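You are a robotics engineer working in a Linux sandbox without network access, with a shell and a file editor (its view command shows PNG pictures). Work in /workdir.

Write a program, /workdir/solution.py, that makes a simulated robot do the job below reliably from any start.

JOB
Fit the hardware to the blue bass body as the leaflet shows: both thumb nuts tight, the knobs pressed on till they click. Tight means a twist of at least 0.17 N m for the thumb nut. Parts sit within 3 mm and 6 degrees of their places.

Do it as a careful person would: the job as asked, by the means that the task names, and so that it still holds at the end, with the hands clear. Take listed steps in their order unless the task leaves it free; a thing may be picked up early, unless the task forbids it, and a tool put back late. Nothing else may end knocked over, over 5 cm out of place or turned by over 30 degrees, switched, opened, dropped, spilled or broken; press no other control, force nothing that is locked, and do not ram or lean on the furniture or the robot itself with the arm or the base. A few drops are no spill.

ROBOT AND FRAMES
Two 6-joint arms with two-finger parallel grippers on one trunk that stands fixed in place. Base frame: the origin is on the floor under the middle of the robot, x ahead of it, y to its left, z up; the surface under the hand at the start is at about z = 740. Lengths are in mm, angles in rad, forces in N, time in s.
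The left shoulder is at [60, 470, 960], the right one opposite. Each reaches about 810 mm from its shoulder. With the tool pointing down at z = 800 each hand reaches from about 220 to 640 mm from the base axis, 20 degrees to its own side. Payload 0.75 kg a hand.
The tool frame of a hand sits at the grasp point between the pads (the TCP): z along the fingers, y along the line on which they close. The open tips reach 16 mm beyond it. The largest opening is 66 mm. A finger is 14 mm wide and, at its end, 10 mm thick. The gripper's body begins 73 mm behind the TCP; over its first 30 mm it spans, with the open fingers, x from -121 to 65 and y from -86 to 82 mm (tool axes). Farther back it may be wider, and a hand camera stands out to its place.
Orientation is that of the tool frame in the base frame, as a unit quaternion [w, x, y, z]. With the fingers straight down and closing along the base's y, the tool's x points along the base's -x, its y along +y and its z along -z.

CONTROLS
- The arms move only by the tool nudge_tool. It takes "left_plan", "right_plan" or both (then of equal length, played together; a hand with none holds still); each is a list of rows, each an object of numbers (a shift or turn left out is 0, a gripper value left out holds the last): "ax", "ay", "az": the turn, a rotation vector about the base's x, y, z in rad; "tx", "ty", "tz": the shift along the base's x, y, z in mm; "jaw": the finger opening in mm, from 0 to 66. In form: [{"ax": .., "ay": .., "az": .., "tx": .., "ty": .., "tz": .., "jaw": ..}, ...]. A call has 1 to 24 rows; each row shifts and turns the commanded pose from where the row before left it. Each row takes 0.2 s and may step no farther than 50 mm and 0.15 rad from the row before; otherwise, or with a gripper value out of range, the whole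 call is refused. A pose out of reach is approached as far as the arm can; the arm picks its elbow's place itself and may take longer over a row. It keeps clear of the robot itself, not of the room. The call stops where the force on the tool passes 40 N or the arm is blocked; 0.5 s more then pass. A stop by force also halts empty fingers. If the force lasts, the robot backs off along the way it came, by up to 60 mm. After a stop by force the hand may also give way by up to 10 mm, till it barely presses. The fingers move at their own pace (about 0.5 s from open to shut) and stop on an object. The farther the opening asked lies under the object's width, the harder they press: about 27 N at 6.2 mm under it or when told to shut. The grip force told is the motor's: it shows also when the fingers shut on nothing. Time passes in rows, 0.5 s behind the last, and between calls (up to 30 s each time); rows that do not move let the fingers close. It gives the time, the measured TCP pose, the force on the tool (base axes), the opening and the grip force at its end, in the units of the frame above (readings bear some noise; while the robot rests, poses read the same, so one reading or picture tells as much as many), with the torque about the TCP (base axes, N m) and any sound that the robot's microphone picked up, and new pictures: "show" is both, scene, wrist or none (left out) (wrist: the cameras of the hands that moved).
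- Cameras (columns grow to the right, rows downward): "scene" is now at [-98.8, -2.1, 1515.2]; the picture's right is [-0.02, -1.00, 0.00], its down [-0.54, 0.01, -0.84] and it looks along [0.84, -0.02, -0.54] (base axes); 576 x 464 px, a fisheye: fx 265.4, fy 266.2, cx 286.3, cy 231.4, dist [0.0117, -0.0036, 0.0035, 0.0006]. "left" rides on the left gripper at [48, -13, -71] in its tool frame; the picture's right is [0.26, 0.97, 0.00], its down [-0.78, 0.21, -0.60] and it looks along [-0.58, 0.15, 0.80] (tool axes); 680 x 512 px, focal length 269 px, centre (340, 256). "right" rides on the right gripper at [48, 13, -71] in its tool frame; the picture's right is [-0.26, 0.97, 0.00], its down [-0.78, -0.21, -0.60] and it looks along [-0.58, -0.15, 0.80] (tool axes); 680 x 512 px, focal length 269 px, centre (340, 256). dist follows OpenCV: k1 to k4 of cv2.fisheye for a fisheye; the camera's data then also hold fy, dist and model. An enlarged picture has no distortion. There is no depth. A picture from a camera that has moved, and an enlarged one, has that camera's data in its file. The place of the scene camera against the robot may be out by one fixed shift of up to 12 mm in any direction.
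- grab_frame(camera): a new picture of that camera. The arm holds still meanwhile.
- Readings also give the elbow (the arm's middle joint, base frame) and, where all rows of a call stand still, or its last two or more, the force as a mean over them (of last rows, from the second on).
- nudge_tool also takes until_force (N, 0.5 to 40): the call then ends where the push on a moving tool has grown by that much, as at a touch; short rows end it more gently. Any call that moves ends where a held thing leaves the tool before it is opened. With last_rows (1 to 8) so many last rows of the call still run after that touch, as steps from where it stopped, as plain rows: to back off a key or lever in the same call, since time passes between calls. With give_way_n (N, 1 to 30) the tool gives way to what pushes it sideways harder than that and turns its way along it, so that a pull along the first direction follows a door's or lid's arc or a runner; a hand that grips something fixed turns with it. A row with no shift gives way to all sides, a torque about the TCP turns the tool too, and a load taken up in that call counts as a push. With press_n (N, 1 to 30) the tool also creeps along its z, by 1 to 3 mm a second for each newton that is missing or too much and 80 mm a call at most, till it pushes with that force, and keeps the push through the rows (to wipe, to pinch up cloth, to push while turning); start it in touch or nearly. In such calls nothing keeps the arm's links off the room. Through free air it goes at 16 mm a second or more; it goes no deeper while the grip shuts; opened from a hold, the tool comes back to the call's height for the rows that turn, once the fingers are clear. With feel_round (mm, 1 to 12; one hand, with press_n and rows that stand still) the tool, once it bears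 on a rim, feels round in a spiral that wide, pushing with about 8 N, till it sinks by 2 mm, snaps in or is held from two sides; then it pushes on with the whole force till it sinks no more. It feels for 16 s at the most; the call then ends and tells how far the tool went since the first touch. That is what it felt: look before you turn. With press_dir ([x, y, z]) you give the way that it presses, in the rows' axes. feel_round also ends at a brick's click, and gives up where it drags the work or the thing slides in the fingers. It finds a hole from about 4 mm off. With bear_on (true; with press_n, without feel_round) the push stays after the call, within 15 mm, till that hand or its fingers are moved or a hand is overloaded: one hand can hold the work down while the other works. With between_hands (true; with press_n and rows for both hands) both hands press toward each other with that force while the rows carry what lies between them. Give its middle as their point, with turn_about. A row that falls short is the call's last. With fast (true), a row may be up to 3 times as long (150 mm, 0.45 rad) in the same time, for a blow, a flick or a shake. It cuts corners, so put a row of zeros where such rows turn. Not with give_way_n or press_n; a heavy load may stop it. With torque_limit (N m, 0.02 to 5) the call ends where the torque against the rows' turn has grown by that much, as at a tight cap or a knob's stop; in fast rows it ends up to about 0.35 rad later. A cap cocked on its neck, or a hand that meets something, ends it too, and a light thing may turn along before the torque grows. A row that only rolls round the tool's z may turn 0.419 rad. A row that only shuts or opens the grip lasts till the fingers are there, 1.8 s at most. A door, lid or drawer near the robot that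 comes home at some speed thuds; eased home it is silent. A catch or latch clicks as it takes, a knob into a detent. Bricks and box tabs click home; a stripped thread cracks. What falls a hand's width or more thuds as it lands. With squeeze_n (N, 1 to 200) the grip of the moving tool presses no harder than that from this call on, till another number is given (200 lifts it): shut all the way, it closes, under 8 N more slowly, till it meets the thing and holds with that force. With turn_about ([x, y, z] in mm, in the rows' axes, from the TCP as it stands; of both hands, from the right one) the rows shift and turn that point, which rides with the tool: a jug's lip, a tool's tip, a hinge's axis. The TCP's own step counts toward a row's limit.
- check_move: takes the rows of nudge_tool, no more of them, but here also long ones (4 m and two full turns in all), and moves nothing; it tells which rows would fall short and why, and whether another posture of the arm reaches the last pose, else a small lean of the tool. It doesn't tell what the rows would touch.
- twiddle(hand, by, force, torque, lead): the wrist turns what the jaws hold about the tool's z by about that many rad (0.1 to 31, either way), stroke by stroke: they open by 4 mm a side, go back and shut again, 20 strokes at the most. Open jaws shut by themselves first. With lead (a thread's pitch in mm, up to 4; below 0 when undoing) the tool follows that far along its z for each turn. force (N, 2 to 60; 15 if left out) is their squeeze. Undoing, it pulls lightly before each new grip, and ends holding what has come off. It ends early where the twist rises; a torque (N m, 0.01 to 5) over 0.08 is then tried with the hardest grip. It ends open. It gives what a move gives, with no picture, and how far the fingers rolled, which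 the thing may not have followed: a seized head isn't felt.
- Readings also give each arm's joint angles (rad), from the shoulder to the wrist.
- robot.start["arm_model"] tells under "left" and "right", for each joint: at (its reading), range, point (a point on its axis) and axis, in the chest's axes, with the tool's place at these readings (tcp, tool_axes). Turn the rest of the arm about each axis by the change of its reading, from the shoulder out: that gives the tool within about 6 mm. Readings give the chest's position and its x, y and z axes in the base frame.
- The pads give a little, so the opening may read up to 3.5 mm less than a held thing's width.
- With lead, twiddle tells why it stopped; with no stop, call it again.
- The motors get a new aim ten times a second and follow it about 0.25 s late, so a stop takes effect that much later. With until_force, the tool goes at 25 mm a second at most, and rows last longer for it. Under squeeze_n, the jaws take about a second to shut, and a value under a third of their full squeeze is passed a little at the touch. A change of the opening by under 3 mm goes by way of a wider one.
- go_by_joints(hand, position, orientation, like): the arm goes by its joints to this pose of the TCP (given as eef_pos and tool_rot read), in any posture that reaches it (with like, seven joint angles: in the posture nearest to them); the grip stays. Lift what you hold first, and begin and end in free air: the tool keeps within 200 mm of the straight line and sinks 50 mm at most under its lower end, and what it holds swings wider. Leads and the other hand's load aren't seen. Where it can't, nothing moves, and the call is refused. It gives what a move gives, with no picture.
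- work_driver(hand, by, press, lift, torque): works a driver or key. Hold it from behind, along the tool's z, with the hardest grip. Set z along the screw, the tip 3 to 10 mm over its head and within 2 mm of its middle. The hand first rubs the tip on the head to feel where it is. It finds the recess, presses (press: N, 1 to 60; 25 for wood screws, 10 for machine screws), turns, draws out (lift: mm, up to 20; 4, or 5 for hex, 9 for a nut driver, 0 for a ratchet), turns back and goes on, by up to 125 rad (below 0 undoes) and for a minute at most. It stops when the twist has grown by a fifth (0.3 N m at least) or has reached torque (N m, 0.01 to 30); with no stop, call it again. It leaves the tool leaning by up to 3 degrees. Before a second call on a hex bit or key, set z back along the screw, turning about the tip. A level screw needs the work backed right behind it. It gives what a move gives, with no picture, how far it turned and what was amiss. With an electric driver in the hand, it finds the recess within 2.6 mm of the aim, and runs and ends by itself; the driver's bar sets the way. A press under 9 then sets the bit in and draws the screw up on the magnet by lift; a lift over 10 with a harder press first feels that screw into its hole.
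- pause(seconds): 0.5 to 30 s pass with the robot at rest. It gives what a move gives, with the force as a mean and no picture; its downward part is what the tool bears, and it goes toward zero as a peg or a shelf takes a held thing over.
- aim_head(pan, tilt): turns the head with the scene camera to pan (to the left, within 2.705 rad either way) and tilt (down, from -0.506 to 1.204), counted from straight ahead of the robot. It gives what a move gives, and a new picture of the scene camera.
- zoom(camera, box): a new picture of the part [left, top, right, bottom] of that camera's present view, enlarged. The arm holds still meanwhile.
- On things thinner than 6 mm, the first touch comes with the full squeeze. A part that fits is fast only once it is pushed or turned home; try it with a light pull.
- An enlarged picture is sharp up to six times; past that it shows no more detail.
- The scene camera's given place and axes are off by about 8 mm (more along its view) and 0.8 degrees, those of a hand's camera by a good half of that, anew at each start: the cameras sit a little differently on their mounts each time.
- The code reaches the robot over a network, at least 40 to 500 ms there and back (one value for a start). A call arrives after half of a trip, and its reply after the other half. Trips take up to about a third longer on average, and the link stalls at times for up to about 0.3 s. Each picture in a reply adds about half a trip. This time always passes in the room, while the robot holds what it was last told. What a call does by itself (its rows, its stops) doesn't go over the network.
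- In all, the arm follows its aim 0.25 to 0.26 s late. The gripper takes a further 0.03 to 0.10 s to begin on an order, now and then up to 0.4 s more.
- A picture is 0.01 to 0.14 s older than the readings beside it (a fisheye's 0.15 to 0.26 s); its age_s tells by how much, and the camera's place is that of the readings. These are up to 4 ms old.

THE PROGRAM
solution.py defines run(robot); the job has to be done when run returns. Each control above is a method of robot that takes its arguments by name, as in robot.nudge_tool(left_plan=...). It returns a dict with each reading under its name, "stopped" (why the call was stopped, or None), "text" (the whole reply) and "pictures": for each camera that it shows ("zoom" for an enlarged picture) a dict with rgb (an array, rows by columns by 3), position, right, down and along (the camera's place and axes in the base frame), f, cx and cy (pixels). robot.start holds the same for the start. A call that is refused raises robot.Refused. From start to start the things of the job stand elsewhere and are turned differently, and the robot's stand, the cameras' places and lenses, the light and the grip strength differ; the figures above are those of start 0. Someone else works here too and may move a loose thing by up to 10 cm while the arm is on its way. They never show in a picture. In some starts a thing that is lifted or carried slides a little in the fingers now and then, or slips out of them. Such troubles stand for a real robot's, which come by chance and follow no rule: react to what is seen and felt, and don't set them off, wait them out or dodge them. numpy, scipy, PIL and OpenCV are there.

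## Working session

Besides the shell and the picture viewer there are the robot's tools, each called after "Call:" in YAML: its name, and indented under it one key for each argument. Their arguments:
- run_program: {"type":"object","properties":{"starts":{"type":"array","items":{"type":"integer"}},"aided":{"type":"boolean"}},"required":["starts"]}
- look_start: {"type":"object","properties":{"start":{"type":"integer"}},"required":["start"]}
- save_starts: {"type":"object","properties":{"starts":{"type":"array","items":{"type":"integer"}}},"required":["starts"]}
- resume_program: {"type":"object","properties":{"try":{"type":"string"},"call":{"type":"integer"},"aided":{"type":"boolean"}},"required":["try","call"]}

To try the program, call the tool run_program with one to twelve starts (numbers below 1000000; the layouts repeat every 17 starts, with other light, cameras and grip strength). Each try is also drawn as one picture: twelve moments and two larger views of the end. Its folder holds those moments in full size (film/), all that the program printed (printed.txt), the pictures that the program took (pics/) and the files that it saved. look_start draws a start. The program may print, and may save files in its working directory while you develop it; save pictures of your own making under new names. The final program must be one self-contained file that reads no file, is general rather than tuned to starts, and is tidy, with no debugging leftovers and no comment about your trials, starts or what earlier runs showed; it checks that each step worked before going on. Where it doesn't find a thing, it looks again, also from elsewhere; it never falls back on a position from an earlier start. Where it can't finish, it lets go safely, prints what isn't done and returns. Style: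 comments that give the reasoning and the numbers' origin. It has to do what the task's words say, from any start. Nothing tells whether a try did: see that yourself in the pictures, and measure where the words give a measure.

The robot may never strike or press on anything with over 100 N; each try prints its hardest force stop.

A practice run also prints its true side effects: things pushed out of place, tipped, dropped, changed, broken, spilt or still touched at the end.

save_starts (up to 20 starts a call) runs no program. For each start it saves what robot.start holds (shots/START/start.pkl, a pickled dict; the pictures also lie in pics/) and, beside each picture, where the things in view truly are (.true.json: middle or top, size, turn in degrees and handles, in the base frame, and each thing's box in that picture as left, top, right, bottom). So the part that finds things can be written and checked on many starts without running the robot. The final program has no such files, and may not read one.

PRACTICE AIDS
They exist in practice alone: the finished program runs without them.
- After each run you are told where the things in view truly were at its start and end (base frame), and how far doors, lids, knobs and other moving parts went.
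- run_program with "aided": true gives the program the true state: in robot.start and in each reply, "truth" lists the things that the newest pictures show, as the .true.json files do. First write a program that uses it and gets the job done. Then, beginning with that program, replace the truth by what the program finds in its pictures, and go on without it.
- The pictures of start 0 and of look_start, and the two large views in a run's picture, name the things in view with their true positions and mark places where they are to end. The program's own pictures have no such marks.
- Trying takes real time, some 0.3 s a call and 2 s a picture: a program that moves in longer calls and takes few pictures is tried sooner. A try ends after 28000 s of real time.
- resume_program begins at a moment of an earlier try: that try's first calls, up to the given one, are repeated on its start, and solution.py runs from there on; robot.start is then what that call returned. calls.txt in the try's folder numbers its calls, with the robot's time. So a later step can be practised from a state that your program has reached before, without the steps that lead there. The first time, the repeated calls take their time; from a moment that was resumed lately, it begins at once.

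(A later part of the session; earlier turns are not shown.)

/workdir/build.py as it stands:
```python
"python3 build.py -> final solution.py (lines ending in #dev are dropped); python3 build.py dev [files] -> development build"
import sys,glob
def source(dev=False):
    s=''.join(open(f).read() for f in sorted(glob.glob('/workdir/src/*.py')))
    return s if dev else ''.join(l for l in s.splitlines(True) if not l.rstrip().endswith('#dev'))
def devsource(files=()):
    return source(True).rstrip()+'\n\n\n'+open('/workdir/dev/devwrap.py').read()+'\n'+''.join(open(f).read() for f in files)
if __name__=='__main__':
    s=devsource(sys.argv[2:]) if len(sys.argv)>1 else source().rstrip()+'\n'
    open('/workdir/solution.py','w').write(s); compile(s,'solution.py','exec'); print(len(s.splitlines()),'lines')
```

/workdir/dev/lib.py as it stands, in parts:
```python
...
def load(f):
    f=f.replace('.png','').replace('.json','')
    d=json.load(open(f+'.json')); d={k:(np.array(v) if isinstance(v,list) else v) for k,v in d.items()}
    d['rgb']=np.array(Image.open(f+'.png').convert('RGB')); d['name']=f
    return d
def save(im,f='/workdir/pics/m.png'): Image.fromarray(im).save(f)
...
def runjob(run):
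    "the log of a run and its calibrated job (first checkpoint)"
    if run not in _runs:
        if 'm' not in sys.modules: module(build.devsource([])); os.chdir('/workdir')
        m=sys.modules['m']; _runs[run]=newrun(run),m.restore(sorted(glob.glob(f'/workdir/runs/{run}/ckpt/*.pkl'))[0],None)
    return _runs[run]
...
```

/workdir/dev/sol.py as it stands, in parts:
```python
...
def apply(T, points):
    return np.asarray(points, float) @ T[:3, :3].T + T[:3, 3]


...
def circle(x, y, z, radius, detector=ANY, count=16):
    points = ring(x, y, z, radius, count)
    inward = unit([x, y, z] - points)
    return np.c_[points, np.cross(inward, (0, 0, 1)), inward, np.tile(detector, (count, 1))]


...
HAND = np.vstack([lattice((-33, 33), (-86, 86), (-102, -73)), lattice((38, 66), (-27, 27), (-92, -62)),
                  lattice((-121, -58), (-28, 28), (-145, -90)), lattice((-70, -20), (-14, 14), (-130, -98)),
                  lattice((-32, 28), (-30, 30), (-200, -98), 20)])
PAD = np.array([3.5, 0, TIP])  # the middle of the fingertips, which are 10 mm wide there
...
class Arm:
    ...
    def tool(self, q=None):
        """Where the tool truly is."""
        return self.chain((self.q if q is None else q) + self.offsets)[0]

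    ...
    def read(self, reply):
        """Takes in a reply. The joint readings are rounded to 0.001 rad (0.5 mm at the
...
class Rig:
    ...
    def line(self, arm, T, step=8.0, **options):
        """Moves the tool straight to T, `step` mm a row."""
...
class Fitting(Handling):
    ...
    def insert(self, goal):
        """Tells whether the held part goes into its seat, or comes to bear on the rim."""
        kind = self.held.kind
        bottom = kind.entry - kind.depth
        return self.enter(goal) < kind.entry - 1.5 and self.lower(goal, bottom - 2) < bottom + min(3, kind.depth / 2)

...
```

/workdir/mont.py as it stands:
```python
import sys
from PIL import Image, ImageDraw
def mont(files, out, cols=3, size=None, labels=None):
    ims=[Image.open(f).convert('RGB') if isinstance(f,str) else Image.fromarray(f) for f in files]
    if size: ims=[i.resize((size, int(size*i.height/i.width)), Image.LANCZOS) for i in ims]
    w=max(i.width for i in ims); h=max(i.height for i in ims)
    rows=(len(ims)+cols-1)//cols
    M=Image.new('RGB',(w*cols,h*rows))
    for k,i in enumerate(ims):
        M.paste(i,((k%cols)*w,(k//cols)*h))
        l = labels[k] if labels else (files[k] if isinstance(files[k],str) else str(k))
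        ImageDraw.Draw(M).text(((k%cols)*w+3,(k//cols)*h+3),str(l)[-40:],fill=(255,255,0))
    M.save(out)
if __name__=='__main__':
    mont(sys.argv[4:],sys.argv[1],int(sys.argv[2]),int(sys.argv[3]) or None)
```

```bash
cd /workdir; cat > dev/t51.py <<'E'
from lib import *
import collections
np.set_printoptions(precision=1,suppress=True,linewidth=200,formatter={'float':lambda v:'%6.1f'%v})
rows=pickle.load(open('/tmp/rows.pkl','rb'))
def Bm(r):
    M=np.eye(6); M[:3,:3]*=500; M[3:,3:]=r['T'][:3,:3]; return np.linalg.solve(r['J'],M)
def lead(r): return 1e3*(r['qc']-r['q']-np.linalg.solve(r['J'],r['sag']))
out=[]; small=[]
for g in sorted(set(r['g'] for r in rows)):
    A=[r for r in rows if r['g']==g]; big=[r for r in A if r['T'][2,3]>850 and r['n']>2]
    if len(big)<20 or g[0][:3]!='022': continue
    W=1/np.array([3.7,6,7.8,3.6,6.7,5.4])
    b=np.linalg.lstsq(np.vstack([Bm(r)*W[:,None] for r in big]),np.concatenate([W*(lead(r)-np.clip(r['last']/.006,-1,1)*np.array([1.4,14,8,3,3,4])) for r in big]),rcond=None)[0]
    print(g,len(big),b)
    seq=[]
    for r in A+[None]:
        if r is not None and r['n']==1 and (not seq or r['i']==seq[-1]['i']+1): seq.append(r); continue
        if len(seq)>=5:
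            m=np.mean([lead(s)-Bm(s)@b for s in seq[1:]],0); out.append(m)
            for p,s in zip(seq,seq[1:]): small.append(np.stack([lead(s)-Bm(s)@b+1e3*s['dq'],1e3*s['dq'],1e3*(s['qc']-p['qc']),m]))
        seq=[r] if r is not None and r['n']==1 else []
out=np.array(out); print(len(out),'mean',out.mean(0),'sd',out.std(0)); small=np.array(small); np.save('/tmp/small.npy',small)
ims=[]
for j in range(6):
    im=np.zeros((420,420,3),np.uint8); im[210]=60; im[:,210]=60; s=[14,6,10,10,10,8][j]
    for k in range(-40,41,5): cv2.line(im,(210+k*s,206),(210+k*s,214),(120,120,120)); cv2.line(im,(206,210+k*s),(214,210+k*s),(120,120,120))
    cv2.line(im,(0,420),(420,0),(60,60,60))
    for x,y in small[:,:2,j]: cv2.circle(im,(int(210+s*x),int(210-s*y)),1,(0,255,0),-1)
    ims.append(im)
save(np.vstack([np.hstack(ims[:3]),np.hstack(ims[3:])]))
E
python3 -W ignore dev/t51.py
```

```text
('022_start58', 'right', 0) 27 [   1.4   -4.1    7.3   -3.5   -0.9    0.4]
('022_start59', 'left', 0) 21 [  -1.3    2.8    3.7    0.9    0.2    1.1]
('022_start59', 'right', 0) 26 [   1.3   -4.5    7.9   -2.2   -2.5   -3.0]
('022_start60', 'left', 0) 20 [  -2.2    2.5    3.1    0.3    3.5    1.0]
('022_start60', 'right', 0) 50 [  -0.3    0.2    5.4   -4.9   -1.0   -0.3]
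('022_start60', 'right', 1) 20 [   5.8    1.1    3.9   -9.2    2.5    5.6]
('022_start61', 'left', 0) 23 [  -1.7    1.5    3.2   -0.4    1.6   -0.1]
('022_start61', 'right', 0) 50 [   3.4   -1.6    6.8   -2.8   -2.0   -3.3]
('022_start62', 'right', 0) 33 [  -0.3   -4.1    8.0   -2.5   -2.6    0.1]
('022_start63', 'left', 0) 20 [  -0.8    2.0    2.4   -0.5    1.5    1.0]
('022_start63', 'right', 0) 54 [   1.8   -7.0    5.0   -3.3    0.6    0.8]
25 mean [   1.3   -0.2   -5.0    1.0    3.2   -0.1] sd [   1.8    6.1   12.0    2.3    9.2    3.5]
```

View /workdir/pics/m.png

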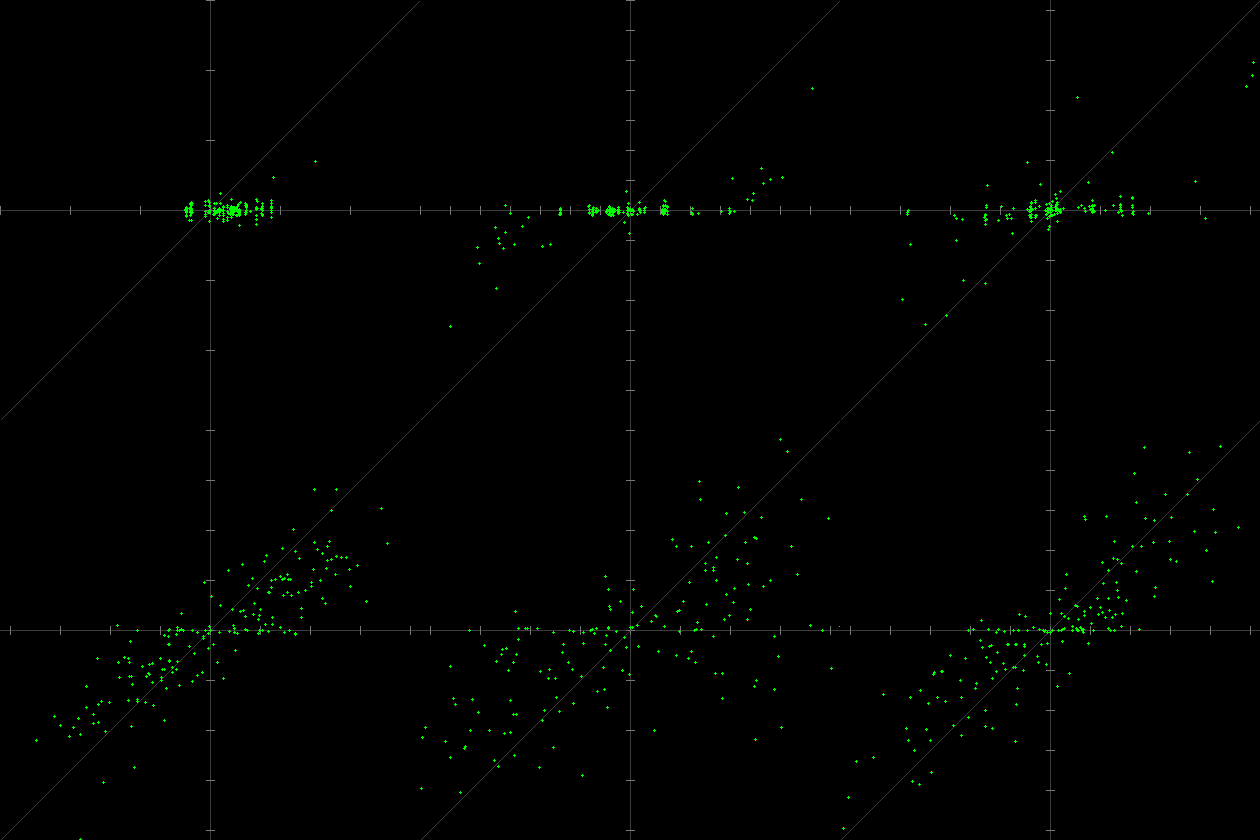

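```bash
cd /workdir; cat > dev/t52.py <<'E'
from lib import *
np.set_printoptions(precision=1,suppress=True,linewidth=200,formatter={'float':lambda v:'%6.1f'%v})
rows=pickle.load(open('/tmp/rows.pkl','rb'))
def Bm(r):
    M=np.eye(6); M[:3,:3]*=500; M[3:,3:]=r['T'][:3,:3]; return np.linalg.solve(r['J'],M)
def lead(r): return 1e3*(r['qc']-r['q']-np.linalg.solve(r['J'],r['sag']))
g=('022_start61','right',0); A=[r for r in rows if r['g']==g]; b=np.array([3.4,-1.6,6.8,-2.8,-2.0,-3.3])
for r in A:
    if 105<r['i']<235:
        e=lead(r)-Bm(r)@b; print(r['i'],'%2d'%r['n'],'pos',r['T'][:3,3].round(),'dq',r['dq'][[1,2,4]]*1e3,'lead',e[[1,2,4]],'cart',(r['J']@e/1e3)[:3],'%4.1f'%r['w'])
E
python3 -W ignore dev/t52.py
```

```text
107  8 pos [ 310.0 -403.0 1021.0] dq [-537.6  672.3  -85.6] lead [ -10.7   12.5   -8.0] cart [  -1.7   -1.8   -0.8] 66.0
109  9 pos [ 320.0 -440.0  811.0] dq [ 301.8  477.5 -934.4] lead [   1.7   19.3  -18.1] cart [  -4.9   -2.6   -3.8] 66.0
111  3 pos [ 317.0 -439.0  771.0] dq [ 129.6   37.0 -184.9] lead [   4.7   12.8   -8.2] cart [  -5.0   -2.1   -2.9] 66.0
112  3 pos [ 316.0 -438.0  757.0] dq [  53.6    0.0  -47.9] lead [   7.8   -3.4   -5.5] cart [   1.3   -1.6   -1.6] 66.0
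113  1 pos [ 322.0 -438.0  758.0] dq [   0.8  -10.4   -1.7] lead [  -2.6    1.7   -9.2] cart [   1.7   -1.2    0.5] 66.0
114  1 pos [ 317.0 -438.0  757.0] dq [  -0.4    9.9   -2.4] lead [  -0.8   11.0   -4.4] cart [  -3.9   -2.5   -1.1] 66.0
115  2 pos [ 317.0 -438.0  757.0] dq [   0.2    0.3   -0.2] lead [  -1.0   10.7   -4.1] cart [  -3.8   -2.2   -1.0] 55.9
116  4 pos [ 315.0 -441.0  789.0] dq [-122.2   -6.3  143.6] lead [ -17.1   -6.1    2.4] cart [   5.4   -1.0    5.3] 55.9
117 20 pos [ 436.0 -297.0  842.0] dq [ 234.0 -653.0  409.6] lead [  10.3   -7.5   -0.3] cart [   1.3    1.1   -2.4] 55.9
120  4 pos [ 436.0 -294.0  813.0] dq [  68.3    1.4  -58.7] lead [   7.6   12.6  -16.1] cart [  -2.8   -0.7   -6.1] 55.9
121  1 pos [ 434.0 -294.0  811.0] dq [   2.7    5.2   -3.2] lead [   7.4   12.6   -6.3] cart [  -4.0   -2.7   -5.9] 55.9
122  1 pos [ 435.0 -295.0  812.0] dq [  -2.9   -0.0    0.1] lead [ -19.5    7.2   -9.3] cart [   2.1    0.1    6.4] 55.9
123  1 pos [ 436.0 -295.0  812.0] dq [  -0.8   -0.2   -1.8] lead [  -5.5    7.3  -10.4] cart [  -0.3    0.5    0.5] 55.9
124  1 pos [ 436.0 -294.0  812.0] dq [  -0.3    0.5    0.1] lead [  -5.9    6.6  -10.5] cart [  -0.0    0.8    0.8] 55.9
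125  1 pos [ 436.0 -293.0  813.0] dq [  -0.9    0.3   -7.1] lead [  -5.4    6.8   -4.8] cart [  -0.9   -0.3    0.6] 55.9
126  1 pos [ 436.0 -293.0  812.0] dq [   0.0    1.3    2.8] lead [  -6.2    5.7    2.7] cart [  -1.0   -2.0    1.3] 55.9
127  1 pos [ 435.0 -294.0  812.0] dq [  -0.2    0.5    0.3] lead [  -5.9    6.5   -0.2] cart [  -0.7   -2.3    1.0] 55.9
128  1 pos [ 436.0 -296.0  812.0] dq [   0.1   -0.5    5.4] lead [  -6.4    7.7   -7.7] cart [  -0.6   -0.2    0.8] 55.9
129  1 pos [ 435.0 -293.0  812.0] dq [  -0.4    0.1   -3.7] lead [  -5.7    6.9  -14.1] cart [   0.9    0.3    0.7] 55.9
130  1 pos [ 437.0 -293.0  812.0] dq [   0.4   -0.3   -6.9] lead [  -6.4    7.1   -8.8] cart [   0.6   -1.3    1.1] 55.9
131  6 pos [ 435.0 -295.0  846.0] dq [ -68.8  -18.9   91.8] lead [ -18.7   -7.1   -0.1] cart [   4.5    1.7    9.4] 55.9
132 24 pos [ 417.0 -382.0  847.0] dq [-130.6  206.6  -83.1] lead [ -24.3   17.5  -16.8] cart [  -0.3   -1.3    4.8] 55.9
133 20 pos [ 382.0 -437.0  796.0] dq [  13.6  218.5 -245.5] lead [   8.3   10.1  -10.2] cart [  -3.6   -1.9   -4.6] 55.9
135  5 pos [ 378.0 -441.0  760.0] dq [  98.8   28.2 -128.0] lead [   8.2   10.7   -8.9] cart [  -4.5   -3.1   -4.2] 55.9
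136  3 pos [ 377.0 -441.0  757.0] dq [   9.9    0.4   -6.9] lead [  15.2    6.6  -18.0] cart [  -2.6    0.6   -5.8] 55.9
137  1 pos [ 377.0 -441.0  757.0] dq [   0.5   -0.8    1.4] lead [  -3.1    6.1   -7.9] cart [  -0.4   -1.6    0.1] 55.9
138  2 pos [ 377.0 -442.0  757.0] dq [  -0.4   -0.1    0.1] lead [  -2.6    6.2   -7.9] cart [  -0.6   -1.1   -0.1] 61.7
139  5 pos [ 377.0 -442.0  782.0] dq [ -76.5   -4.0   80.2] lead [ -14.4    0.7   -3.6] cart [   3.1   -1.2    4.5] 61.7
140 24 pos [ 376.0 -438.0  810.0] dq [ -74.5  -23.2  116.3] lead [   3.5   -1.2   -7.1] cart [   1.4    0.1   -0.9] 65.7
141  6 pos [ 377.0 -437.0  810.0] dq [   0.3   -2.2    2.6] lead [   2.9   -1.2   -6.3] cart [   1.3    0.6   -0.7] 65.7
143  3 pos [ 379.0 -434.0  774.0] dq [ 103.6   14.0 -133.6] lead [  11.6   11.2  -14.0] cart [  -4.3   -2.0   -5.6] 65.7
144  4 pos [ 379.0 -434.0  757.0] dq [  53.9    0.3  -51.4] lead [  11.9    6.0  -10.3] cart [  -3.0   -1.4   -4.8] 65.7
145  1 pos [ 378.0 -433.0  757.0] dq [   0.4    0.4    0.0] lead [   0.7    5.0    0.4] cart [  -2.4   -1.5   -1.0] 65.7
146  1 pos [ 378.0 -434.0  757.0] dq [  -0.4   -0.1    5.1] lead [   1.5    5.6   -0.4] cart [  -2.5   -2.4   -1.3] 65.7
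147  2 pos [ 376.0 -435.0  757.0] dq [   0.1    0.7    6.8] lead [   1.5    4.9   -7.4] cart [  -1.0   -1.1   -1.2] 55.6
148  4 pos [ 374.0 -436.0  789.0] dq [ -99.8   -1.6  109.2] lead [ -16.0   -4.7   -5.9] cart [   6.1   -0.7    5.8] 55.6
149 18 pos [ 441.0 -296.0  842.0] dq [ 123.1 -459.7  329.2] lead [   7.9   -0.2  -10.8] cart [   1.0    0.9   -3.3] 55.6
152  4 pos [ 443.0 -293.0  813.0] dq [  51.8   28.9 -103.9] lead [  11.3    9.9   -8.6] cart [  -3.2   -2.1   -7.1] 55.6
153  1 pos [ 442.0 -295.0  812.0] dq [   2.7    0.3    4.6] lead [  11.3    4.1   -2.6] cart [  -2.0   -2.2   -5.7] 55.6
154  5 pos [ 441.0 -296.0  805.0] dq [  15.6    0.1   -1.9] lead [  13.3    4.4   -3.2] cart [  -2.7   -1.7   -6.6] 55.6
155  5 pos [ 441.0 -296.0  799.0] dq [  13.3    4.8  -21.4] lead [  18.9    6.1  -14.1] cart [  -2.6   -0.8   -9.3] 55.6
156  1 pos [ 441.0 -296.0  799.0] dq [   0.6   -1.3    1.9] lead [  -2.6    5.7   -7.1] cart [  -0.1   -0.8   -0.2] 55.6
157  2 pos [ 441.0 -296.0  799.0] dq [  -0.6    0.3    0.6] lead [  -2.0    5.4   -7.7] cart [  -0.2   -0.3   -0.4] 61.5
158  5 pos [ 441.0 -297.0  825.0] dq [ -56.0   -9.9   63.7] lead [ -11.0   -5.3   -0.5] cart [   3.5    1.0    5.9] 61.5
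159 11 pos [ 451.0 -295.0  865.0] dq [ -47.3  -79.1  124.4] lead [ -10.2   -6.2   -1.0] cart [   2.6    2.3    6.0] 65.6
162 24 pos [ 433.0 -296.0  864.0] dq [ -43.1   71.4  -24.1] lead [ -16.2   15.0   -9.6] cart [  -2.3    0.5    2.9] 65.6
163  5 pos [ 429.0 -297.0  864.0] dq [ -10.4   17.1   -5.3] lead [ -17.3   16.9  -13.1] cart [  -2.4    0.9    2.7] 65.6
166 23 pos [ 297.0 -112.0 1018.0] dq [ -10.2 -518.9  635.1] lead [ -15.1    0.3   -3.2] cart [  -3.0    1.7    6.3] 65.6
168  8 pos [ 308.0 -402.0 1019.0] dq [-535.0  674.3  -83.2] lead [ -10.4    7.1    0.0] cart [  -2.0   -1.8    0.8] 65.6
170 10 pos [ 256.0 -272.0  817.0] dq [ 505.2  172.3 -508.4] lead [  13.2   11.3  -14.4] cart [  -4.2   -1.1   -6.1] 65.6
172  3 pos [ 256.0 -271.0  775.0] dq [ 116.0   12.2 -132.5] lead [   8.8   16.5  -16.0] cart [  -5.1   -2.9   -5.1] 35.7
173  3 pos [ 251.0 -275.0  760.0] dq [  38.7   17.8  -45.9] lead [  10.0   14.5  -15.3] cart [  -5.4   -2.3   -5.0] 35.7
174  1 pos [ 252.0 -273.0  760.0] dq [   1.0   -6.5   -0.3] lead [  -2.3   -1.6  -12.6] cart [   1.0    4.0   -0.1] 35.7
175  1 pos [ 254.0 -271.0  761.0] dq [  -0.7   -6.5   -0.1] lead [  -0.7   -2.2   -6.7] cart [   1.0    2.1   -0.1] 35.7
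176  2 pos [ 255.0 -271.0  761.0] dq [   0.6   -2.4    0.6] lead [  -1.3    0.3   -7.2] cart [   0.2    1.8   -0.2] 23.5
177  4 pos [ 256.0 -271.0  796.0] dq [-103.1   -1.6  102.7] lead [ -11.8    0.0   -6.0] cart [   1.5    2.7    2.9] 23.5
178 20 pos [ 396.0 -443.0  795.0] dq [  45.3  -82.2 -102.9] lead [  11.9   13.8  -11.4] cart [  -5.0   -0.3   -6.4] 23.5
180  5 pos [ 397.0 -444.0  762.0] dq [  83.5    7.2  -96.2] lead [   7.8   16.6  -15.2] cart [  -5.8    0.0   -5.5] 23.5
181  3 pos [ 394.0 -443.0  759.0] dq [   1.3   13.4  -14.1] lead [  17.2   16.7  -18.8] cart [  -7.9    1.9   -9.0] 23.5
182  1 pos [ 394.0 -443.0  759.0] dq [  -0.9    0.6   -0.1] lead [  -2.9   21.3  -12.7] cart [  -6.5    0.5   -2.5] 23.5
183  2 pos [ 392.0 -443.0  759.0] dq [  -0.3    2.8   -0.4] lead [  -2.6   18.5  -12.3] cart [  -5.4    0.4   -2.2] 29.2
184  5 pos [ 389.0 -443.0  783.0] dq [ -72.5   12.5   58.5] lead [ -13.8    5.3   -4.8] cart [   0.8   -0.7    3.3] 29.2
185 16 pos [ 397.0 -437.0  818.0] dq [-152.6   42.5  -76.6] lead [ -13.7    8.5   -4.9] cart [  -0.5   -0.6    2.9] 66.4
187  3 pos [ 393.0 -437.0  778.0] dq [ 102.6   27.2 -120.4] lead [   9.9    7.4   -6.2] cart [  -3.7   -1.9   -4.6] 36.0
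188  4 pos [ 393.0 -438.0  762.0] dq [  47.0    0.2  -46.0] lead [   7.4    1.9   -6.7] cart [  -0.9   -0.3   -2.8] 36.0
189  2 pos [ 393.0 -438.0  761.0] dq [   3.5   -3.4    4.2] lead [   3.9    5.3  -10.9] cart [  -0.9   -0.4   -2.2] 22.6
190  4 pos [ 394.0 -436.0  798.0] dq [-107.1   -2.2   98.6] lead [ -13.5   -6.4    3.1] cart [   4.4   -0.8    5.7] 22.6
191 22 pos [ 384.0 -294.0  846.0] dq [ -34.7 -167.3  201.2] lead [   9.8   -6.5    1.1] cart [   0.5    1.4   -2.1] 22.6
194  4 pos [ 385.0 -289.0  817.0] dq [  69.4   12.8  -88.3] lead [   7.5   12.4  -10.0] cart [  -3.9   -1.5   -5.5] 22.6
195  1 pos [ 383.0 -291.0  815.0] dq [   0.7    8.0   -2.5] lead [   9.3    9.7    2.5] cart [  -5.1   -2.9   -5.5] 22.6
196  1 pos [ 383.0 -290.0  816.0] dq [  -2.7    0.9    0.2] lead [ -15.3    3.3   -2.3] cart [   1.0    0.8    4.9] 22.6
197  1 pos [ 384.0 -290.0  816.0] dq [  -0.8   -0.2   -8.0] lead [  -2.4    4.5   -0.5] cart [  -0.8   -1.3   -0.0] 22.6
198  1 pos [ 384.0 -290.0  816.0] dq [   0.1   -0.1    0.7] lead [  -3.3    4.3    6.1] cart [  -1.7   -2.1    0.3] 22.6
199  1 pos [ 384.0 -291.0  816.0] dq [  -0.2   -0.1    6.0] lead [  -3.1    4.4    1.6] cart [  -1.2   -1.3    0.2] 22.6
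200  1 pos [ 383.0 -291.0  816.0] dq [  -0.4    0.4   -0.3] lead [  -2.8    3.9   -7.3] cart [   0.5   -0.3    0.2] 22.6
201  1 pos [ 385.0 -290.0  816.0] dq [  -0.2    0.0   -8.5] lead [  -3.1    4.2   -3.1] cart [  -0.5   -0.5    0.2] 22.6
202  1 pos [ 384.0 -291.0  817.0] dq [  -0.4    0.2    4.8] lead [  -2.9    4.1    1.2] cart [  -1.6   -0.4    0.1] 22.6
203  1 pos [ 384.0 -290.0  817.0] dq [  -0.2    0.4   -1.4] lead [  -3.0    3.8   -3.1] cart [  -0.8    0.2    0.2] 22.6
204  1 pos [ 384.0 -289.0  817.0] dq [  -0.4    0.1   -0.2] lead [  -2.8    4.2   -1.1] cart [  -0.8   -0.8    0.1] 22.6
205  6 pos [ 382.0 -291.0  851.0] dq [ -77.5  -25.6  109.2] lead [ -14.5   -5.1   -1.8] cart [   3.6    1.5    6.5] 22.6
206 24 pos [ 299.0 -142.0  841.0] dq [ 129.0 -169.0   63.2] lead [   6.0    2.9  -11.5] cart [  -1.6    1.8   -3.2] 22.6
207  6 pos [ 278.0 -122.0  796.0] dq [ 102.6   13.3 -124.3] lead [  14.7    2.8   -3.7] cart [  -3.5   -1.1   -6.7] 22.6
209  4 pos [ 274.0 -118.0  764.0] dq [  72.9    5.5  -81.4] lead [  13.6    6.6   -8.3] cart [  -3.8   -2.0   -6.9] 22.6
210  4 pos [ 272.0 -121.0  760.0] dq [   4.4   10.4   -9.4] lead [  21.5   11.3  -17.6] cart [  -2.5   -4.9  -11.1] 22.6
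211  1 pos [ 272.0 -121.0  760.0] dq [   0.0    0.1    0.2] lead [   0.7   11.8   -5.9] cart [  -3.2   -2.6   -2.6] 22.6
212  2 pos [ 273.0 -122.0  760.0] dq [  -0.1    0.3    0.3] lead [   0.8   11.5   -6.2] cart [  -3.7   -2.1   -2.6] 28.8
213  5 pos [ 272.0 -124.0  784.0] dq [ -57.4    0.0   66.4] lead [ -14.4    3.3   -7.3] cart [  -0.3    3.2    5.1] 28.8
214  1 pos [ 274.0 -119.0  819.0] dq [ -75.6  -16.7   64.3] lead [ -13.5   -2.4   -4.4] cart [   0.6    3.9    6.0] 65.6
216  3 pos [ 272.0 -121.0  776.0] dq [  95.3   17.9  -97.4] lead [   9.7    9.7  -12.7] cart [  -1.7   -2.8   -6.0] 35.9
217  3 pos [ 274.0 -119.0  763.0] dq [  29.4    0.9  -43.9] lead [  12.4   11.3   -9.6] cart [  -2.5   -4.6   -7.4] 35.9
218  1 pos [ 274.0 -120.0  762.0] dq [   0.6    2.8   -3.2] lead [  -1.3   16.2  -10.6] cart [  -2.6   -3.5   -2.7] 35.9
219  1 pos [ 271.0 -123.0  760.0] dq [   0.0   12.4   -4.8] lead [  -0.5    7.4   -3.5] cart [  -1.8   -1.6   -1.3] 35.9
220  1 pos [ 273.0 -123.0  762.0] dq [   0.5  -11.4   14.8] lead [  -1.0   -0.9   -7.9] cart [   0.4    2.3    0.5] 35.9
221  1 pos [ 272.0 -120.0  762.0] dq [  -0.6    0.4   -6.9] lead [   0.0    4.2  -10.9] cart [  -0.2    0.6   -0.9] 35.9
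222  1 pos [ 273.0 -121.0  762.0] dq [  -0.0   -0.2    0.0] lead [  -0.4    4.8   -3.9] cart [  -0.7   -0.9   -0.7] 35.9
223  2 pos [ 274.0 -121.0  762.0] dq [  -0.3    0.1    0.2] lead [  -0.2    4.7   -4.0] cart [  -0.8   -0.8   -0.8] 22.8
224  4 pos [ 273.0 -123.0  796.0] dq [ -81.2   -1.6   85.5] lead [ -11.2   -8.6    2.7] cart [   1.2    4.8    6.4] 22.8
225 24 pos [ 370.0 -246.0  850.0] dq [-185.0   86.5   84.2] lead [ -12.5    9.1   -7.7] cart [  -0.1   -1.0    2.5] 22.8
226  6 pos [ 384.0 -286.0  850.0] dq [ -24.9   36.1  -10.6] lead [ -14.0    8.6   -6.4] cart [  -0.4   -0.3    3.1] 22.8
229  5 pos [ 383.0 -289.0  819.0] dq [  62.4   38.1 -101.1] lead [  14.3    3.7    0.6] cart [  -2.8   -2.5   -6.1] 22.8
230  6 pos [ 382.0 -291.0  815.0] dq [  12.7   -3.2    5.1] lead [  22.4    1.9   -2.1] cart [  -3.5   -1.3   -8.7] 22.8
231 16 pos [ 383.0 -292.0  813.0] dq [   6.7   -6.7    9.2] lead [  12.3    9.2  -11.1] cart [  -3.8   -0.0   -6.5] 22.8
232  4 pos [ 382.0 -292.0  814.0] dq [  -0.0   -0.9    3.0] lead [ -21.1   -4.3    4.4] cart [   3.6    1.7    8.7] 22.8
233  1 pos [ 382.0 -292.0  814.0] dq [   0.0   -0.2    1.5] lead [   3.9   -4.4    5.9] cart [   0.1    0.0   -0.5] 22.8
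234  2 pos [ 381.0 -293.0  814.0] dq [  -0.0   -1.4    9.8] lead [   3.9   -2.9   -4.1] cart [   1.1    0.9   -0.9] 28.8
```

```bash
cd /workdir; cat > dev/t53.py <<'E'
from lib import *
np.set_printoptions(precision=2,suppress=True,linewidth=200)
rows=pickle.load(open('/tmp/rows.pkl','rb'))
def Bm(r):
    M=np.eye(6); M[:3,:3]*=500; M[3:,3:]=r['T'][:3,:3]; return np.linalg.solve(r['J'],M)
def lead(r): return 1e3*(r['qc']-r['q']-np.linalg.solve(r['J'],r['sag']))
D=[]
for g in sorted(set(r['g'] for r in rows)):
    A=[r for r in rows if r['g']==g]; big=[r for r in A if r['T'][2,3]>850 and r['n']>2]
    if len(big)<20: continue
    W=1/np.array([3.7,6,7.8,3.6,6.7,5.4])
    b=np.linalg.lstsq(np.vstack([Bm(r)*W[:,None] for r in big]),np.concatenate([W*(lead(r)-np.clip(r['last']/.006,-1,1)*np.array([1.4,14,8,3,3,4])) for r in big]),rcond=None)[0]
    for p,r in zip(A,A[1:]):
        D.append(np.stack([lead(p)-Bm(p)@b,lead(r)-Bm(r)@b,1e3*r['dq'],1e3*r['last'],np.r_[r['n'],r['T'][2,3],r['grip'],0,0,0]]))
D=np.array(D); np.save('/tmp/D.npy',D); print(D.shape)
def sc(x,y,sx,sy,c=None):
    im=np.zeros((420,420,3),np.uint8); im[210]=60; im[:,210]=60
    for k in range(-40,41,10): cv2.line(im,(210+k*sx,206),(210+k*sx,214),(120,120,120)); cv2.line(im,(206,210+k*sy),(214,210+k*sy),(120,120,120))
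    for k,(a,b) in enumerate(zip(x,y)): cv2.circle(im,(int(210+sx*a),int(210-sy*b)),1,(0,255,0) if c is None or c[k] else (255,80,80),-1)
    return im
F=D[D[:,4,1]>830]; S=D[(D[:,4,0]==1)&(abs(D[:,2]).max(1)<30)]
rt=lambda v:np.sign(v)*np.sqrt(abs(v))
ims=[sc(rt(F[:,2,2]),F[:,1,2],6,6,F[:,3,2]*F[:,2,2]>0),sc(rt(F[:,3,2]),F[:,1,2],12,6),sc(F[:,1,2],F[:,1,4],6,6,F[:,3,4]>0),
     sc(S[:,1,4]+S[:,2,4]+.8*S[:,1,2],S[:,2,4],8,8),sc(rt(F[:,3,1]),F[:,1,1],12,6),sc(F[:,1,1],F[:,1,4]+.8*F[:,1,2],6,6,F[:,3,4]>0),
     sc(rt(F[:,3,0]),F[:,1,0],12,12),sc(rt(F[:,3,5]),F[:,1,5],12,6)]
save(np.vstack([np.hstack(ims[:4]),np.hstack(ims[4:])]))
E
python3 -W ignore dev/t53.py
```

```text
(3791, 5, 6)
```

View /workdir/pics/m.png

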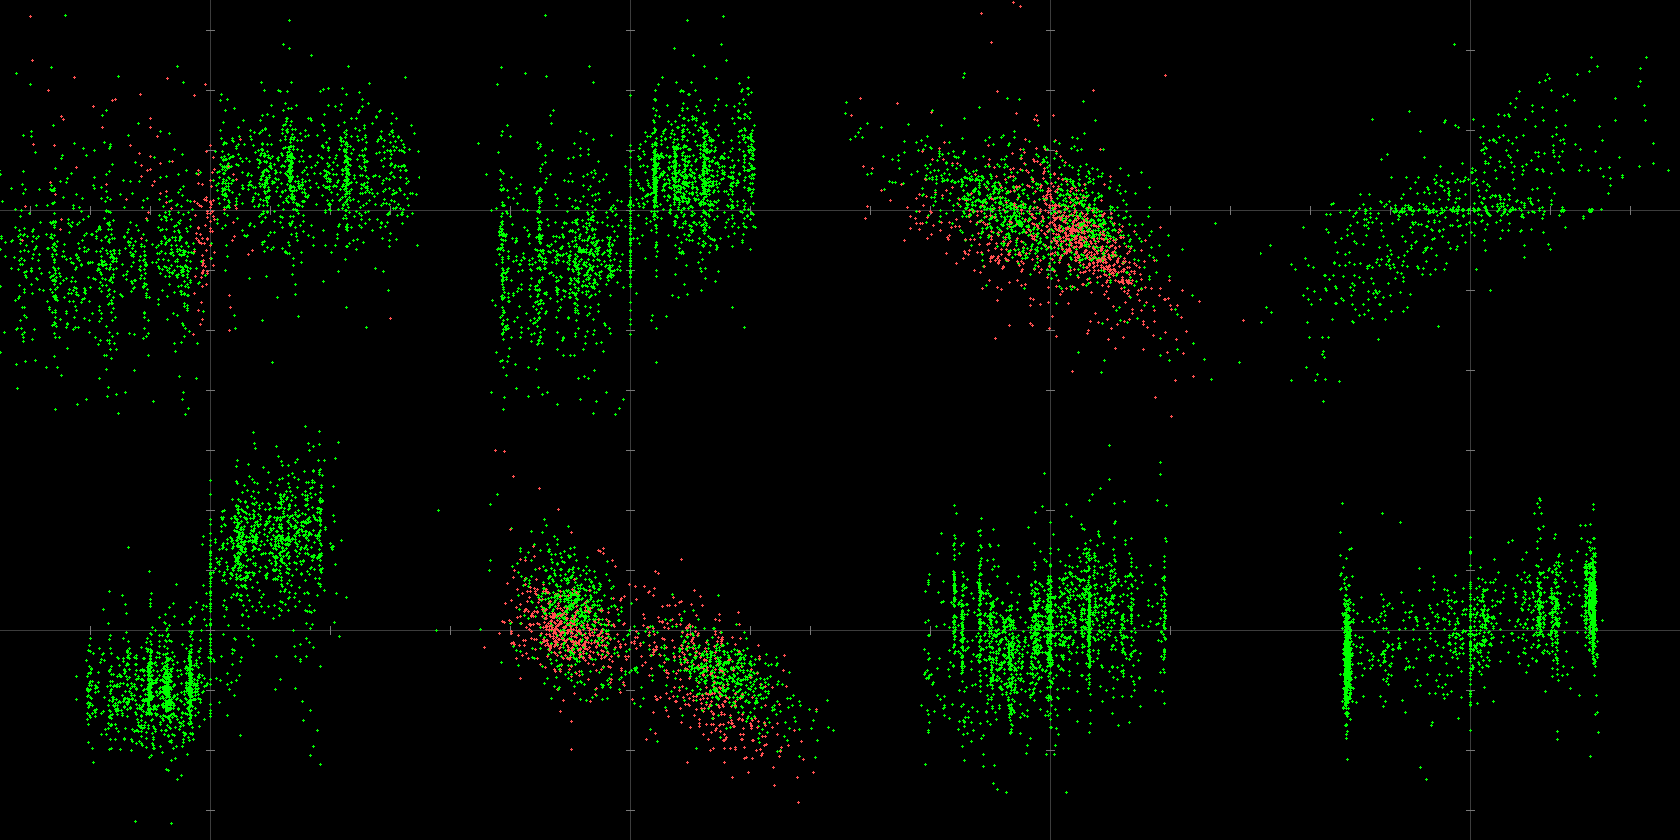

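```bash
cd /workdir; cat > dev/t54.py <<'E'
from lib import *
from scipy.optimize import minimize
np.set_printoptions(precision=2,suppress=True,linewidth=200)
rows=pickle.load(open('/tmp/rows.pkl','rb'))
G={}
for r in rows:
    if r['g'][1]=='right' and r['g'][0][:3] in('020','022'):
        M=np.eye(6); M[3:,3:]=r['T'][:3,:3]/1000; r['H']=1e3*np.linalg.solve(r['J'],M); r['e']=1e3*(r['qc']-r['q']-np.linalg.solve(r['J'],r['sag']))
        G.setdefault(r['g'],[]).append(r)
for g,A in G.items():
    for p,r in zip(A[:1]+A,A):
        r['dist']=np.linalg.norm(r['J'][:3]@r['dq']); r['turn']=np.linalg.norm(r['J'][3:]@r['dq'])
        r['small']=r['n']==1 and r['dist']<8 and r['grip']<200 and abs(r['qc']-p['qc']).max()>1e-3 and abs(r['e']).max()<35 and r['dq'][1]**2<1
        r['free']=r['small'] or r['T'][2,3]>830 and r['n']>2 or r['dist']>12 and r['dq'][1]>0 and abs(r['e']).max()<30
        r['way']=np.sign(r['dq']) if r['dist']<60 else np.sign(r['last'])
def run(p,old=False,show=False):
    fr0=p[:6]; sd=abs(p[6:12]); qs0,qs1,qr0,qr1,keep=abs(p[12:17]); E=[]; B=[]
    for A in G.values():
        x=np.zeros(6); P=np.diag([9.]*3+[25.]*3); m=np.zeros(6)
        for r in A:
            if not r['free']: continue
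            fr=fr0*np.r_[1,r['fr'][1]/.015,1,1,1,1]; H=r['H']; big=min(1,r['dist']/40)
            if old: fr=r['fr']*1e3; H=1e3*np.linalg.inv(r['J'])
            x=x+(m-x)*big*(1-keep)*(not old)
            e=r['e']-H@x; mv=abs(r['dq'])>.002
            ex=np.where(mv,e-r['way']*fr,e-np.clip(e,-fr,fr))
            (E if r['small'] else B).append(np.where(mv,ex,np.nan))
            if old: x=x+np.linalg.solve(H,ex); continue
            P=P+np.diag(np.repeat([qs0+qs1*big,qr0+qr1*big],3)**2)
            R=np.diag(np.where(mv|(ex!=0),sd,30)**2); K=P@H.T@np.linalg.inv(H@P@H.T+R); x=x+K@ex; P=P-K@H@P; m+=.1*big*(x-m)
    E,B=np.array(E),np.array(B); rms=lambda E:np.sqrt(np.nanmean(np.clip(E,-15,15)**2,0))
    if show: print('small',rms(E),np.isfinite(E).sum(0),'big',rms(B))
    return rms(E)@[.5,.5,.7,1,1,.5]+.3*rms(B).sum()
p=np.array([2.5,15,5.5,2.8,2.5,2.5, 2,2.5,2.5,2.5,3,3, .3,2,.3,1,1.])
run(p,True,True); run(p,show=True)
best=run(p)
for it in range(3):
    for k in range(len(p)):
        for f in (1.35,1/1.35):
            while True:
                q=p.copy(); q[k]*=f; v=run(q)
                if v<best-2e-3: p,best=q,v
                else: break
    print(p); run(p,show=True)
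E
time python3 -W ignore dev/t54.py
```

```text
small [4.18 6.6  6.95 4.58 5.64 6.01] [106 168 207 547 557 595] big [6.29 7.08 8.8  7.53 8.41 8.38]
small [4.06 6.57 7.   3.68 4.92 5.  ] [106 168 207 547 557 595] big [4.74 6.   7.95 3.82 7.06 6.03]
[ 1.85 15.    4.07  2.07  1.85  1.85  2.    2.5   1.85  3.38  3.    4.05  0.07  0.33  0.02  0.22  1.  ]
small [4.21 6.68 6.46 3.52 4.72 4.65] [106 168 207 547 557 595] big [4.3  5.67 7.78 3.63 6.84 5.72]
[ 1.85 15.    5.5   2.07  2.5   1.85  1.48  2.5   2.5   1.85  2.22  3.    0.05  0.13  0.02  0.17  1.  ]
small [4.23 6.69 6.65 3.46 4.55 4.56] [106 168 207 547 557 595] big [4.23 5.47 7.25 3.6  6.46 5.65]
[ 1.85 15.    5.5   2.07  2.5   1.85  1.1   2.5   1.85  1.37  1.65  2.22  0.05  0.07  0.01  0.12  1.  ]
small [4.21 6.81 6.41 3.47 4.51 4.52] [106 168 207 547 557 595] big [4.24 5.51 7.24 3.59 6.43 5.63]
real	1m6.541s
user	1m6.415s
sys	0m0.203s
```

```bash
cd /workdir; grep -a "offsets\|finger" runs/022_start6[23]/notes.txt | cut -c1-190; awk -F'[][]' '$2>=100' runs/022_start63/notes.txt | cut -c1-170 | head -30; grep -a "\] body" runs/022_start63/notes.txt | cut -c1-120
```

```text
runs/022_start62/notes.txt:[36] finger 0.99 [-6.88  1.99  2.23  0.3  -0.44 -0.1 ]
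runs/022_start62/notes.txt:[40] finger 0.97 [-0.07 -0.09  0.23  0.01  0.06  0.01]
runs/022_start62/notes.txt:[51] offsets [ 0.56  0.11  0.22 -1.71 -0.26  0.21] [-4.11 -3.6  -6.26  0.27  0.38  0.29] [ 437.13 -216.03  780.91]
runs/022_start62/notes.txt:[55] finger 0.98 [-2.    3.03  3.89  0.35 -0.47 -0.06]
runs/022_start62/notes.txt:[59] finger 0.84 [ 0.39 -0.14 -0.77  0.12  0.13 -0.07]
runs/022_start62/notes.txt:[62] finger 0.94 [ 0.33 -0.11 -0.68  0.24  0.04 -0.02]
runs/022_start62/notes.txt:[69] offsets [-0.28 -0.26  0.06  2.03 -0.87 -1.22] [-2.95  3.93 -4.41  0.74  0.19  0.39] [ 437.73 -216.85  781.56]
runs/022_start63/notes.txt:[36] finger 1.0 [-5.91  1.06 -0.45  0.02 -0.11 -0.08]
runs/022_start63/notes.txt:[40] finger 0.99 [ 0.16  0.01 -0.21  0.01 -0.07 -0.04]
runs/022_start63/notes.txt:[53] offsets [0.26 0.06 0.22 0.16 2.26 2.26] [-3.58 -2.84 -2.59  0.11  0.18  0.24] [ 427.4  -211.39  780.78]
runs/022_start63/notes.txt:[57] finger 0.97 [ 1.72  3.49 -0.18 -0.28  0.   -0.35]
runs/022_start63/notes.txt:[61] finger 0.86 [ 0.13  0.03 -0.11  0.03  0.03 -0.01]
runs/022_start63/notes.txt:[64] finger 0.52 [ 0.1   0.04 -0.05 -0.11 -0.01 -0.1 ]
runs/022_start63/notes.txt:[67] finger 1.0 [ 0.15  0.1  -0.06 -0.04  0.04 -0.02]
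runs/022_start63/notes.txt:[73] offsets [-0.31  0.11  0.19  1.71  0.22  1.94] [-2.44 -0.48  0.09 -0.05 -0.42  0.02] [ 431.56 -217.72  780.7 ]
[101] inspect saddle left 0.4 {'saddle': 0.94} 109 [265.53 229.19 737.89   0.02   0.03  80.78]
[104] inspect pickup left 0.2 {'pickup': 1.0} 217 [427.15 295.43 738.26   0.7    0.52 126.08]
[106] inspect saddle left 0.4 {'saddle': 0.8} 88 [ 255.18  347.51  737.98    0.1     0.37 -151.17]
[106] lacking []
[106] CHECKPOINT surveyed
[106] shoulder sign -260.74
[111] direct bridge [ 370.5  -405.34  738.7     0.      0.     -1.55] 0.0 3.47
[113] hover bridge 0.94 419 [-2.13  0.82 -0.27  0.42 -0.05 -0.35]
[118] TROUBLE something is in the hand's way
[119] CHECKPOINT backed off
[123] changes [(1.75, array([216., -96., 857.])), (1.55, array([ 326., -151.,  788.])), (1.34, array([324., -18., 788.]))]
[130] located bridge 245 605 lie 1 [311.5  -26.61 806.95  76.5  -73.45 -51.88] [(-415, 5), (-417, 1), (-426, 5), (-432, 1), (-468, 2), (-488, 2), (-488, 5)]
[137] located bridge 213 575 lie 2 [ 307.03 -145.59  801.97  -77.26  -47.52   53.91] [(-377, 1), (-406, 5), (-413, 5), (-418, 1), (-461, 1), (-473, 5), (-484, 1)]
[144] located bridge 367 265 lie 2 [ 216.45 -108.52  762.84  -73.67  -78.35   61.23] [(91, 5), (36, 2), (27, 1), (15, 5), (15, 5), (6, 5), (-9, 1)]
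[152] located bridge 1202 217 lie 0 [ 367.8  -404.68  737.89    0.68    0.48   -2.14] [(980, 0), (567, 5), (392, 0), (278, 5), (232, 5), (211, 5), (163, 5)]
[152] direct bridge [ 367.8  -404.68  737.89    0.68    0.48   -2.14] 0.0 3.21
[154] hover bridge 0.93 423 [ 0.63  0.58  0.59 -0.13 -0.47  0.24]
[159] TROUBLE something is in the hand's way
[160] CHECKPOINT backed off
[164] changes [(2.1, array([ 309., -246.,  788.]))]
[171] located bridge 144 503 lie 2 [ 301.03 -235.61  806.92  -65.79  -71.71   71.97] [(-374, 2), (-413, 1), (-444, 5), (-454, 1), (-463, 1), (-537, 2), (-539, 5)]
[180] located bridge 1204 218 lie 0 [ 367.85 -404.5   738.05    0.72    0.47   -2.13] [(729, 0), (575, 5), (436, 0), (347, 5), (345, 5), (257, 5), (63, 5)]
[180] direct bridge [ 367.85 -404.5   738.05    0.72    0.47   -2.13] 0.0 4.39
[182] hover bridge 0.92 409 [ 0.53  0.36  0.45 -0.2  -0.45  0.24]
[186]    ! nudge_tool stopped in row 1 (right hand): the force on the tool passed its limit at 45 N (the readings are from after the stop); the commanded pose is now the 
[186] TROUBLE stopped in row 1 (right hand): the force on the tool passed its limit at 45 N (the readings are from after the stop); the commanded pose is now the measured
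[187] CHECKPOINT backed off
[191] changes [(0.83, array([ 305., -259.,  788.]))]
[198] located bridge 200 521 lie 1 [ 276.29 -260.02  824.71   74.19  -72.55  -65.25] [(-375, 2), (-380, 1), (-387, 2), (-449, 5), (-451, 5), (-458, 1), (-474, 1)]
[207] located bridge 1199 218 lie 0 [ 367.7  -404.46  738.1     0.67    0.44   -2.11] [(583, 5), (349, 5), (265, 0), (253, 0), (234, 5), (218, 5), (6, 5)]
[32] body [ 449.97 -199.87  782.      0.      0.      3.  ] 0.66
[34] body 126 201.72 1.0 258 [-6.5  -3.87 -3.22  1.26 -2.42 -0.57]
[39] body 125 289.61 0.98 216 [-6.22  2.78 -2.3  -1.09  0.79 -0.58]
[43] body 124 215.27 1.0 253 [-1.45  2.68 -0.39 -0.   -0.22  0.08]
[46] body 123 208.04 1.0 306 [-1.61 -1.48  0.07 -0.1   0.27 -0.04]
[49] body 122 209.96 1.0 305 [ 0.05  0.47 -0.04  0.12  0.02  0.02]
[52] body 121 211.71 1.0 323 [-0.04  0.22  0.11  0.19  0.   -0.  ]
[55] body 86 335.55 0.99 341 [-0.49 -7.82  1.72  1.5  -1.51 -3.08]
[60] body 85 422.5 1.0 362 [ 3.8   4.57 -6.86  0.59 -0.25  0.74]
[63] body 84 348.06 1.0 362 [ 0.6   0.51  0.31 -0.08 -0.05  0.11]
[66] body 83 357.04 1.0 362 [-0.07 -0.59  0.17 -0.02  0.03 -0.09]
[69] body 82 362.02 1.0 339 [-0.09  0.06  0.05  0.02  0.01  0.02]
[71] body 81 387.9 1.0 362 [-0.44 -0.28  0.35 -0.17  0.13 -0.01]
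```

```bash
cd /workdir; python3 - <<'E'
import sys; sys.path.insert(0,'dev')
from lib import *
run='022_start63'; L,J=runjob(run); a=J.rig.right
for c in list(range(114,120))+list(range(155,160))+list(range(183,187)):
    r=L[c][2]
    if 'right_eef_pos' in r:
        a.read(r); T=a.tool(); print(c,apply(T,PAD),np.degrees(T[:2,2]),r['right_ft_force'],a.width,round(sum(x.get('tz',0) for x in L[c][1].get('right_plan',[])),1),'hand low',apply(T,HAND)[:,2].min().round())
E
python3 mont.py pics/m.png 3 600 runs/022_start63/fits/0113_hover_bridge.jpg runs/022_start63/fits/0040_finger.jpg runs/022_start63/film.png; ls runs/022_start63/film
```

```text
114 [ 368.18 -407.94  753.72] [0.1  0.31] [1.2, 1.0, 2.4] 65.7 -40.5 hand low 831.0
115 [ 368.49 -408.29  742.76] [0.06 0.85] [-8.1, -2.9, 18.1] 65.5 -12.8 hand low 820.0
116 [ 368.96 -408.4   742.7 ] [0.21 0.65] [-11.4, -4.1, 27.8] 65.4 -3.0 hand low 820.0
117 [ 369.94 -408.59  742.95] [0.56 0.32] [-14.6, -4.8, 35.8] 65.1 -2.9 hand low 820.0
118 [ 370.31 -408.93  743.58] [0.64 0.27] [2.2, 0.2, 3.1] 66.0 12.5 hand low 821.0
119 [ 370.75 -409.86  778.52] [0.51 0.58] [-0.1, -0.6, -7.0] 66.0 40.5 hand low 856.0
155 [ 369.2  -408.5   755.46] [0.01 0.6 ] [1.1, 1.4, 3.9] 66.0 -39.0 hand low 833.0
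156 [ 370.45 -408.5   743.03] [0.48 0.45] [-4.6, -3.2, 21.2] 65.5 -15.3 hand low 820.0
157 [ 370.64 -408.15  742.67] [0.52 0.78] [-5.7, -4.6, 24.9] 65.2 -2.4 hand low 820.0
158 [ 370.43 -407.95  742.34] [0.44 0.95] [-9.7, -5.2, 30.7] 64.9 -3.0 hand low 819.0
159 [ 371.01 -408.56  742.69] [0.56 0.83] [-4.1, -1.8, 13.0] 65.4 12.1 hand low 820.0
183 [ 366.98 -410.02  756.72] [-0.15  0.65] [0.8, 0.3, 4.0] 65.6 -34.9 hand low 835.0
184 [ 368.51 -408.96  743.22] [0.05 0.56] [-10.1, -3.6, 15.4] 65.3 -14.9 hand low 821.0
185 [ 369.53 -408.6   742.63] [0.41 0.81] [-8.0, -4.5, 25.9] 64.7 -4.3 hand low 820.0
186 [ 369.98 -409.03  743.06] [0.73 0.85] [-4.4, -1.8, 5.8] 65.6 -3.1 hand low 820.0
00_0s.png
01_29s.png
02_61s.png
03_86s.png
04_119s.png
05_151s.png
06_194s.png
07_242s.png
08_325s.png
09_421s.png
10_545s.png
11_647s.png
```

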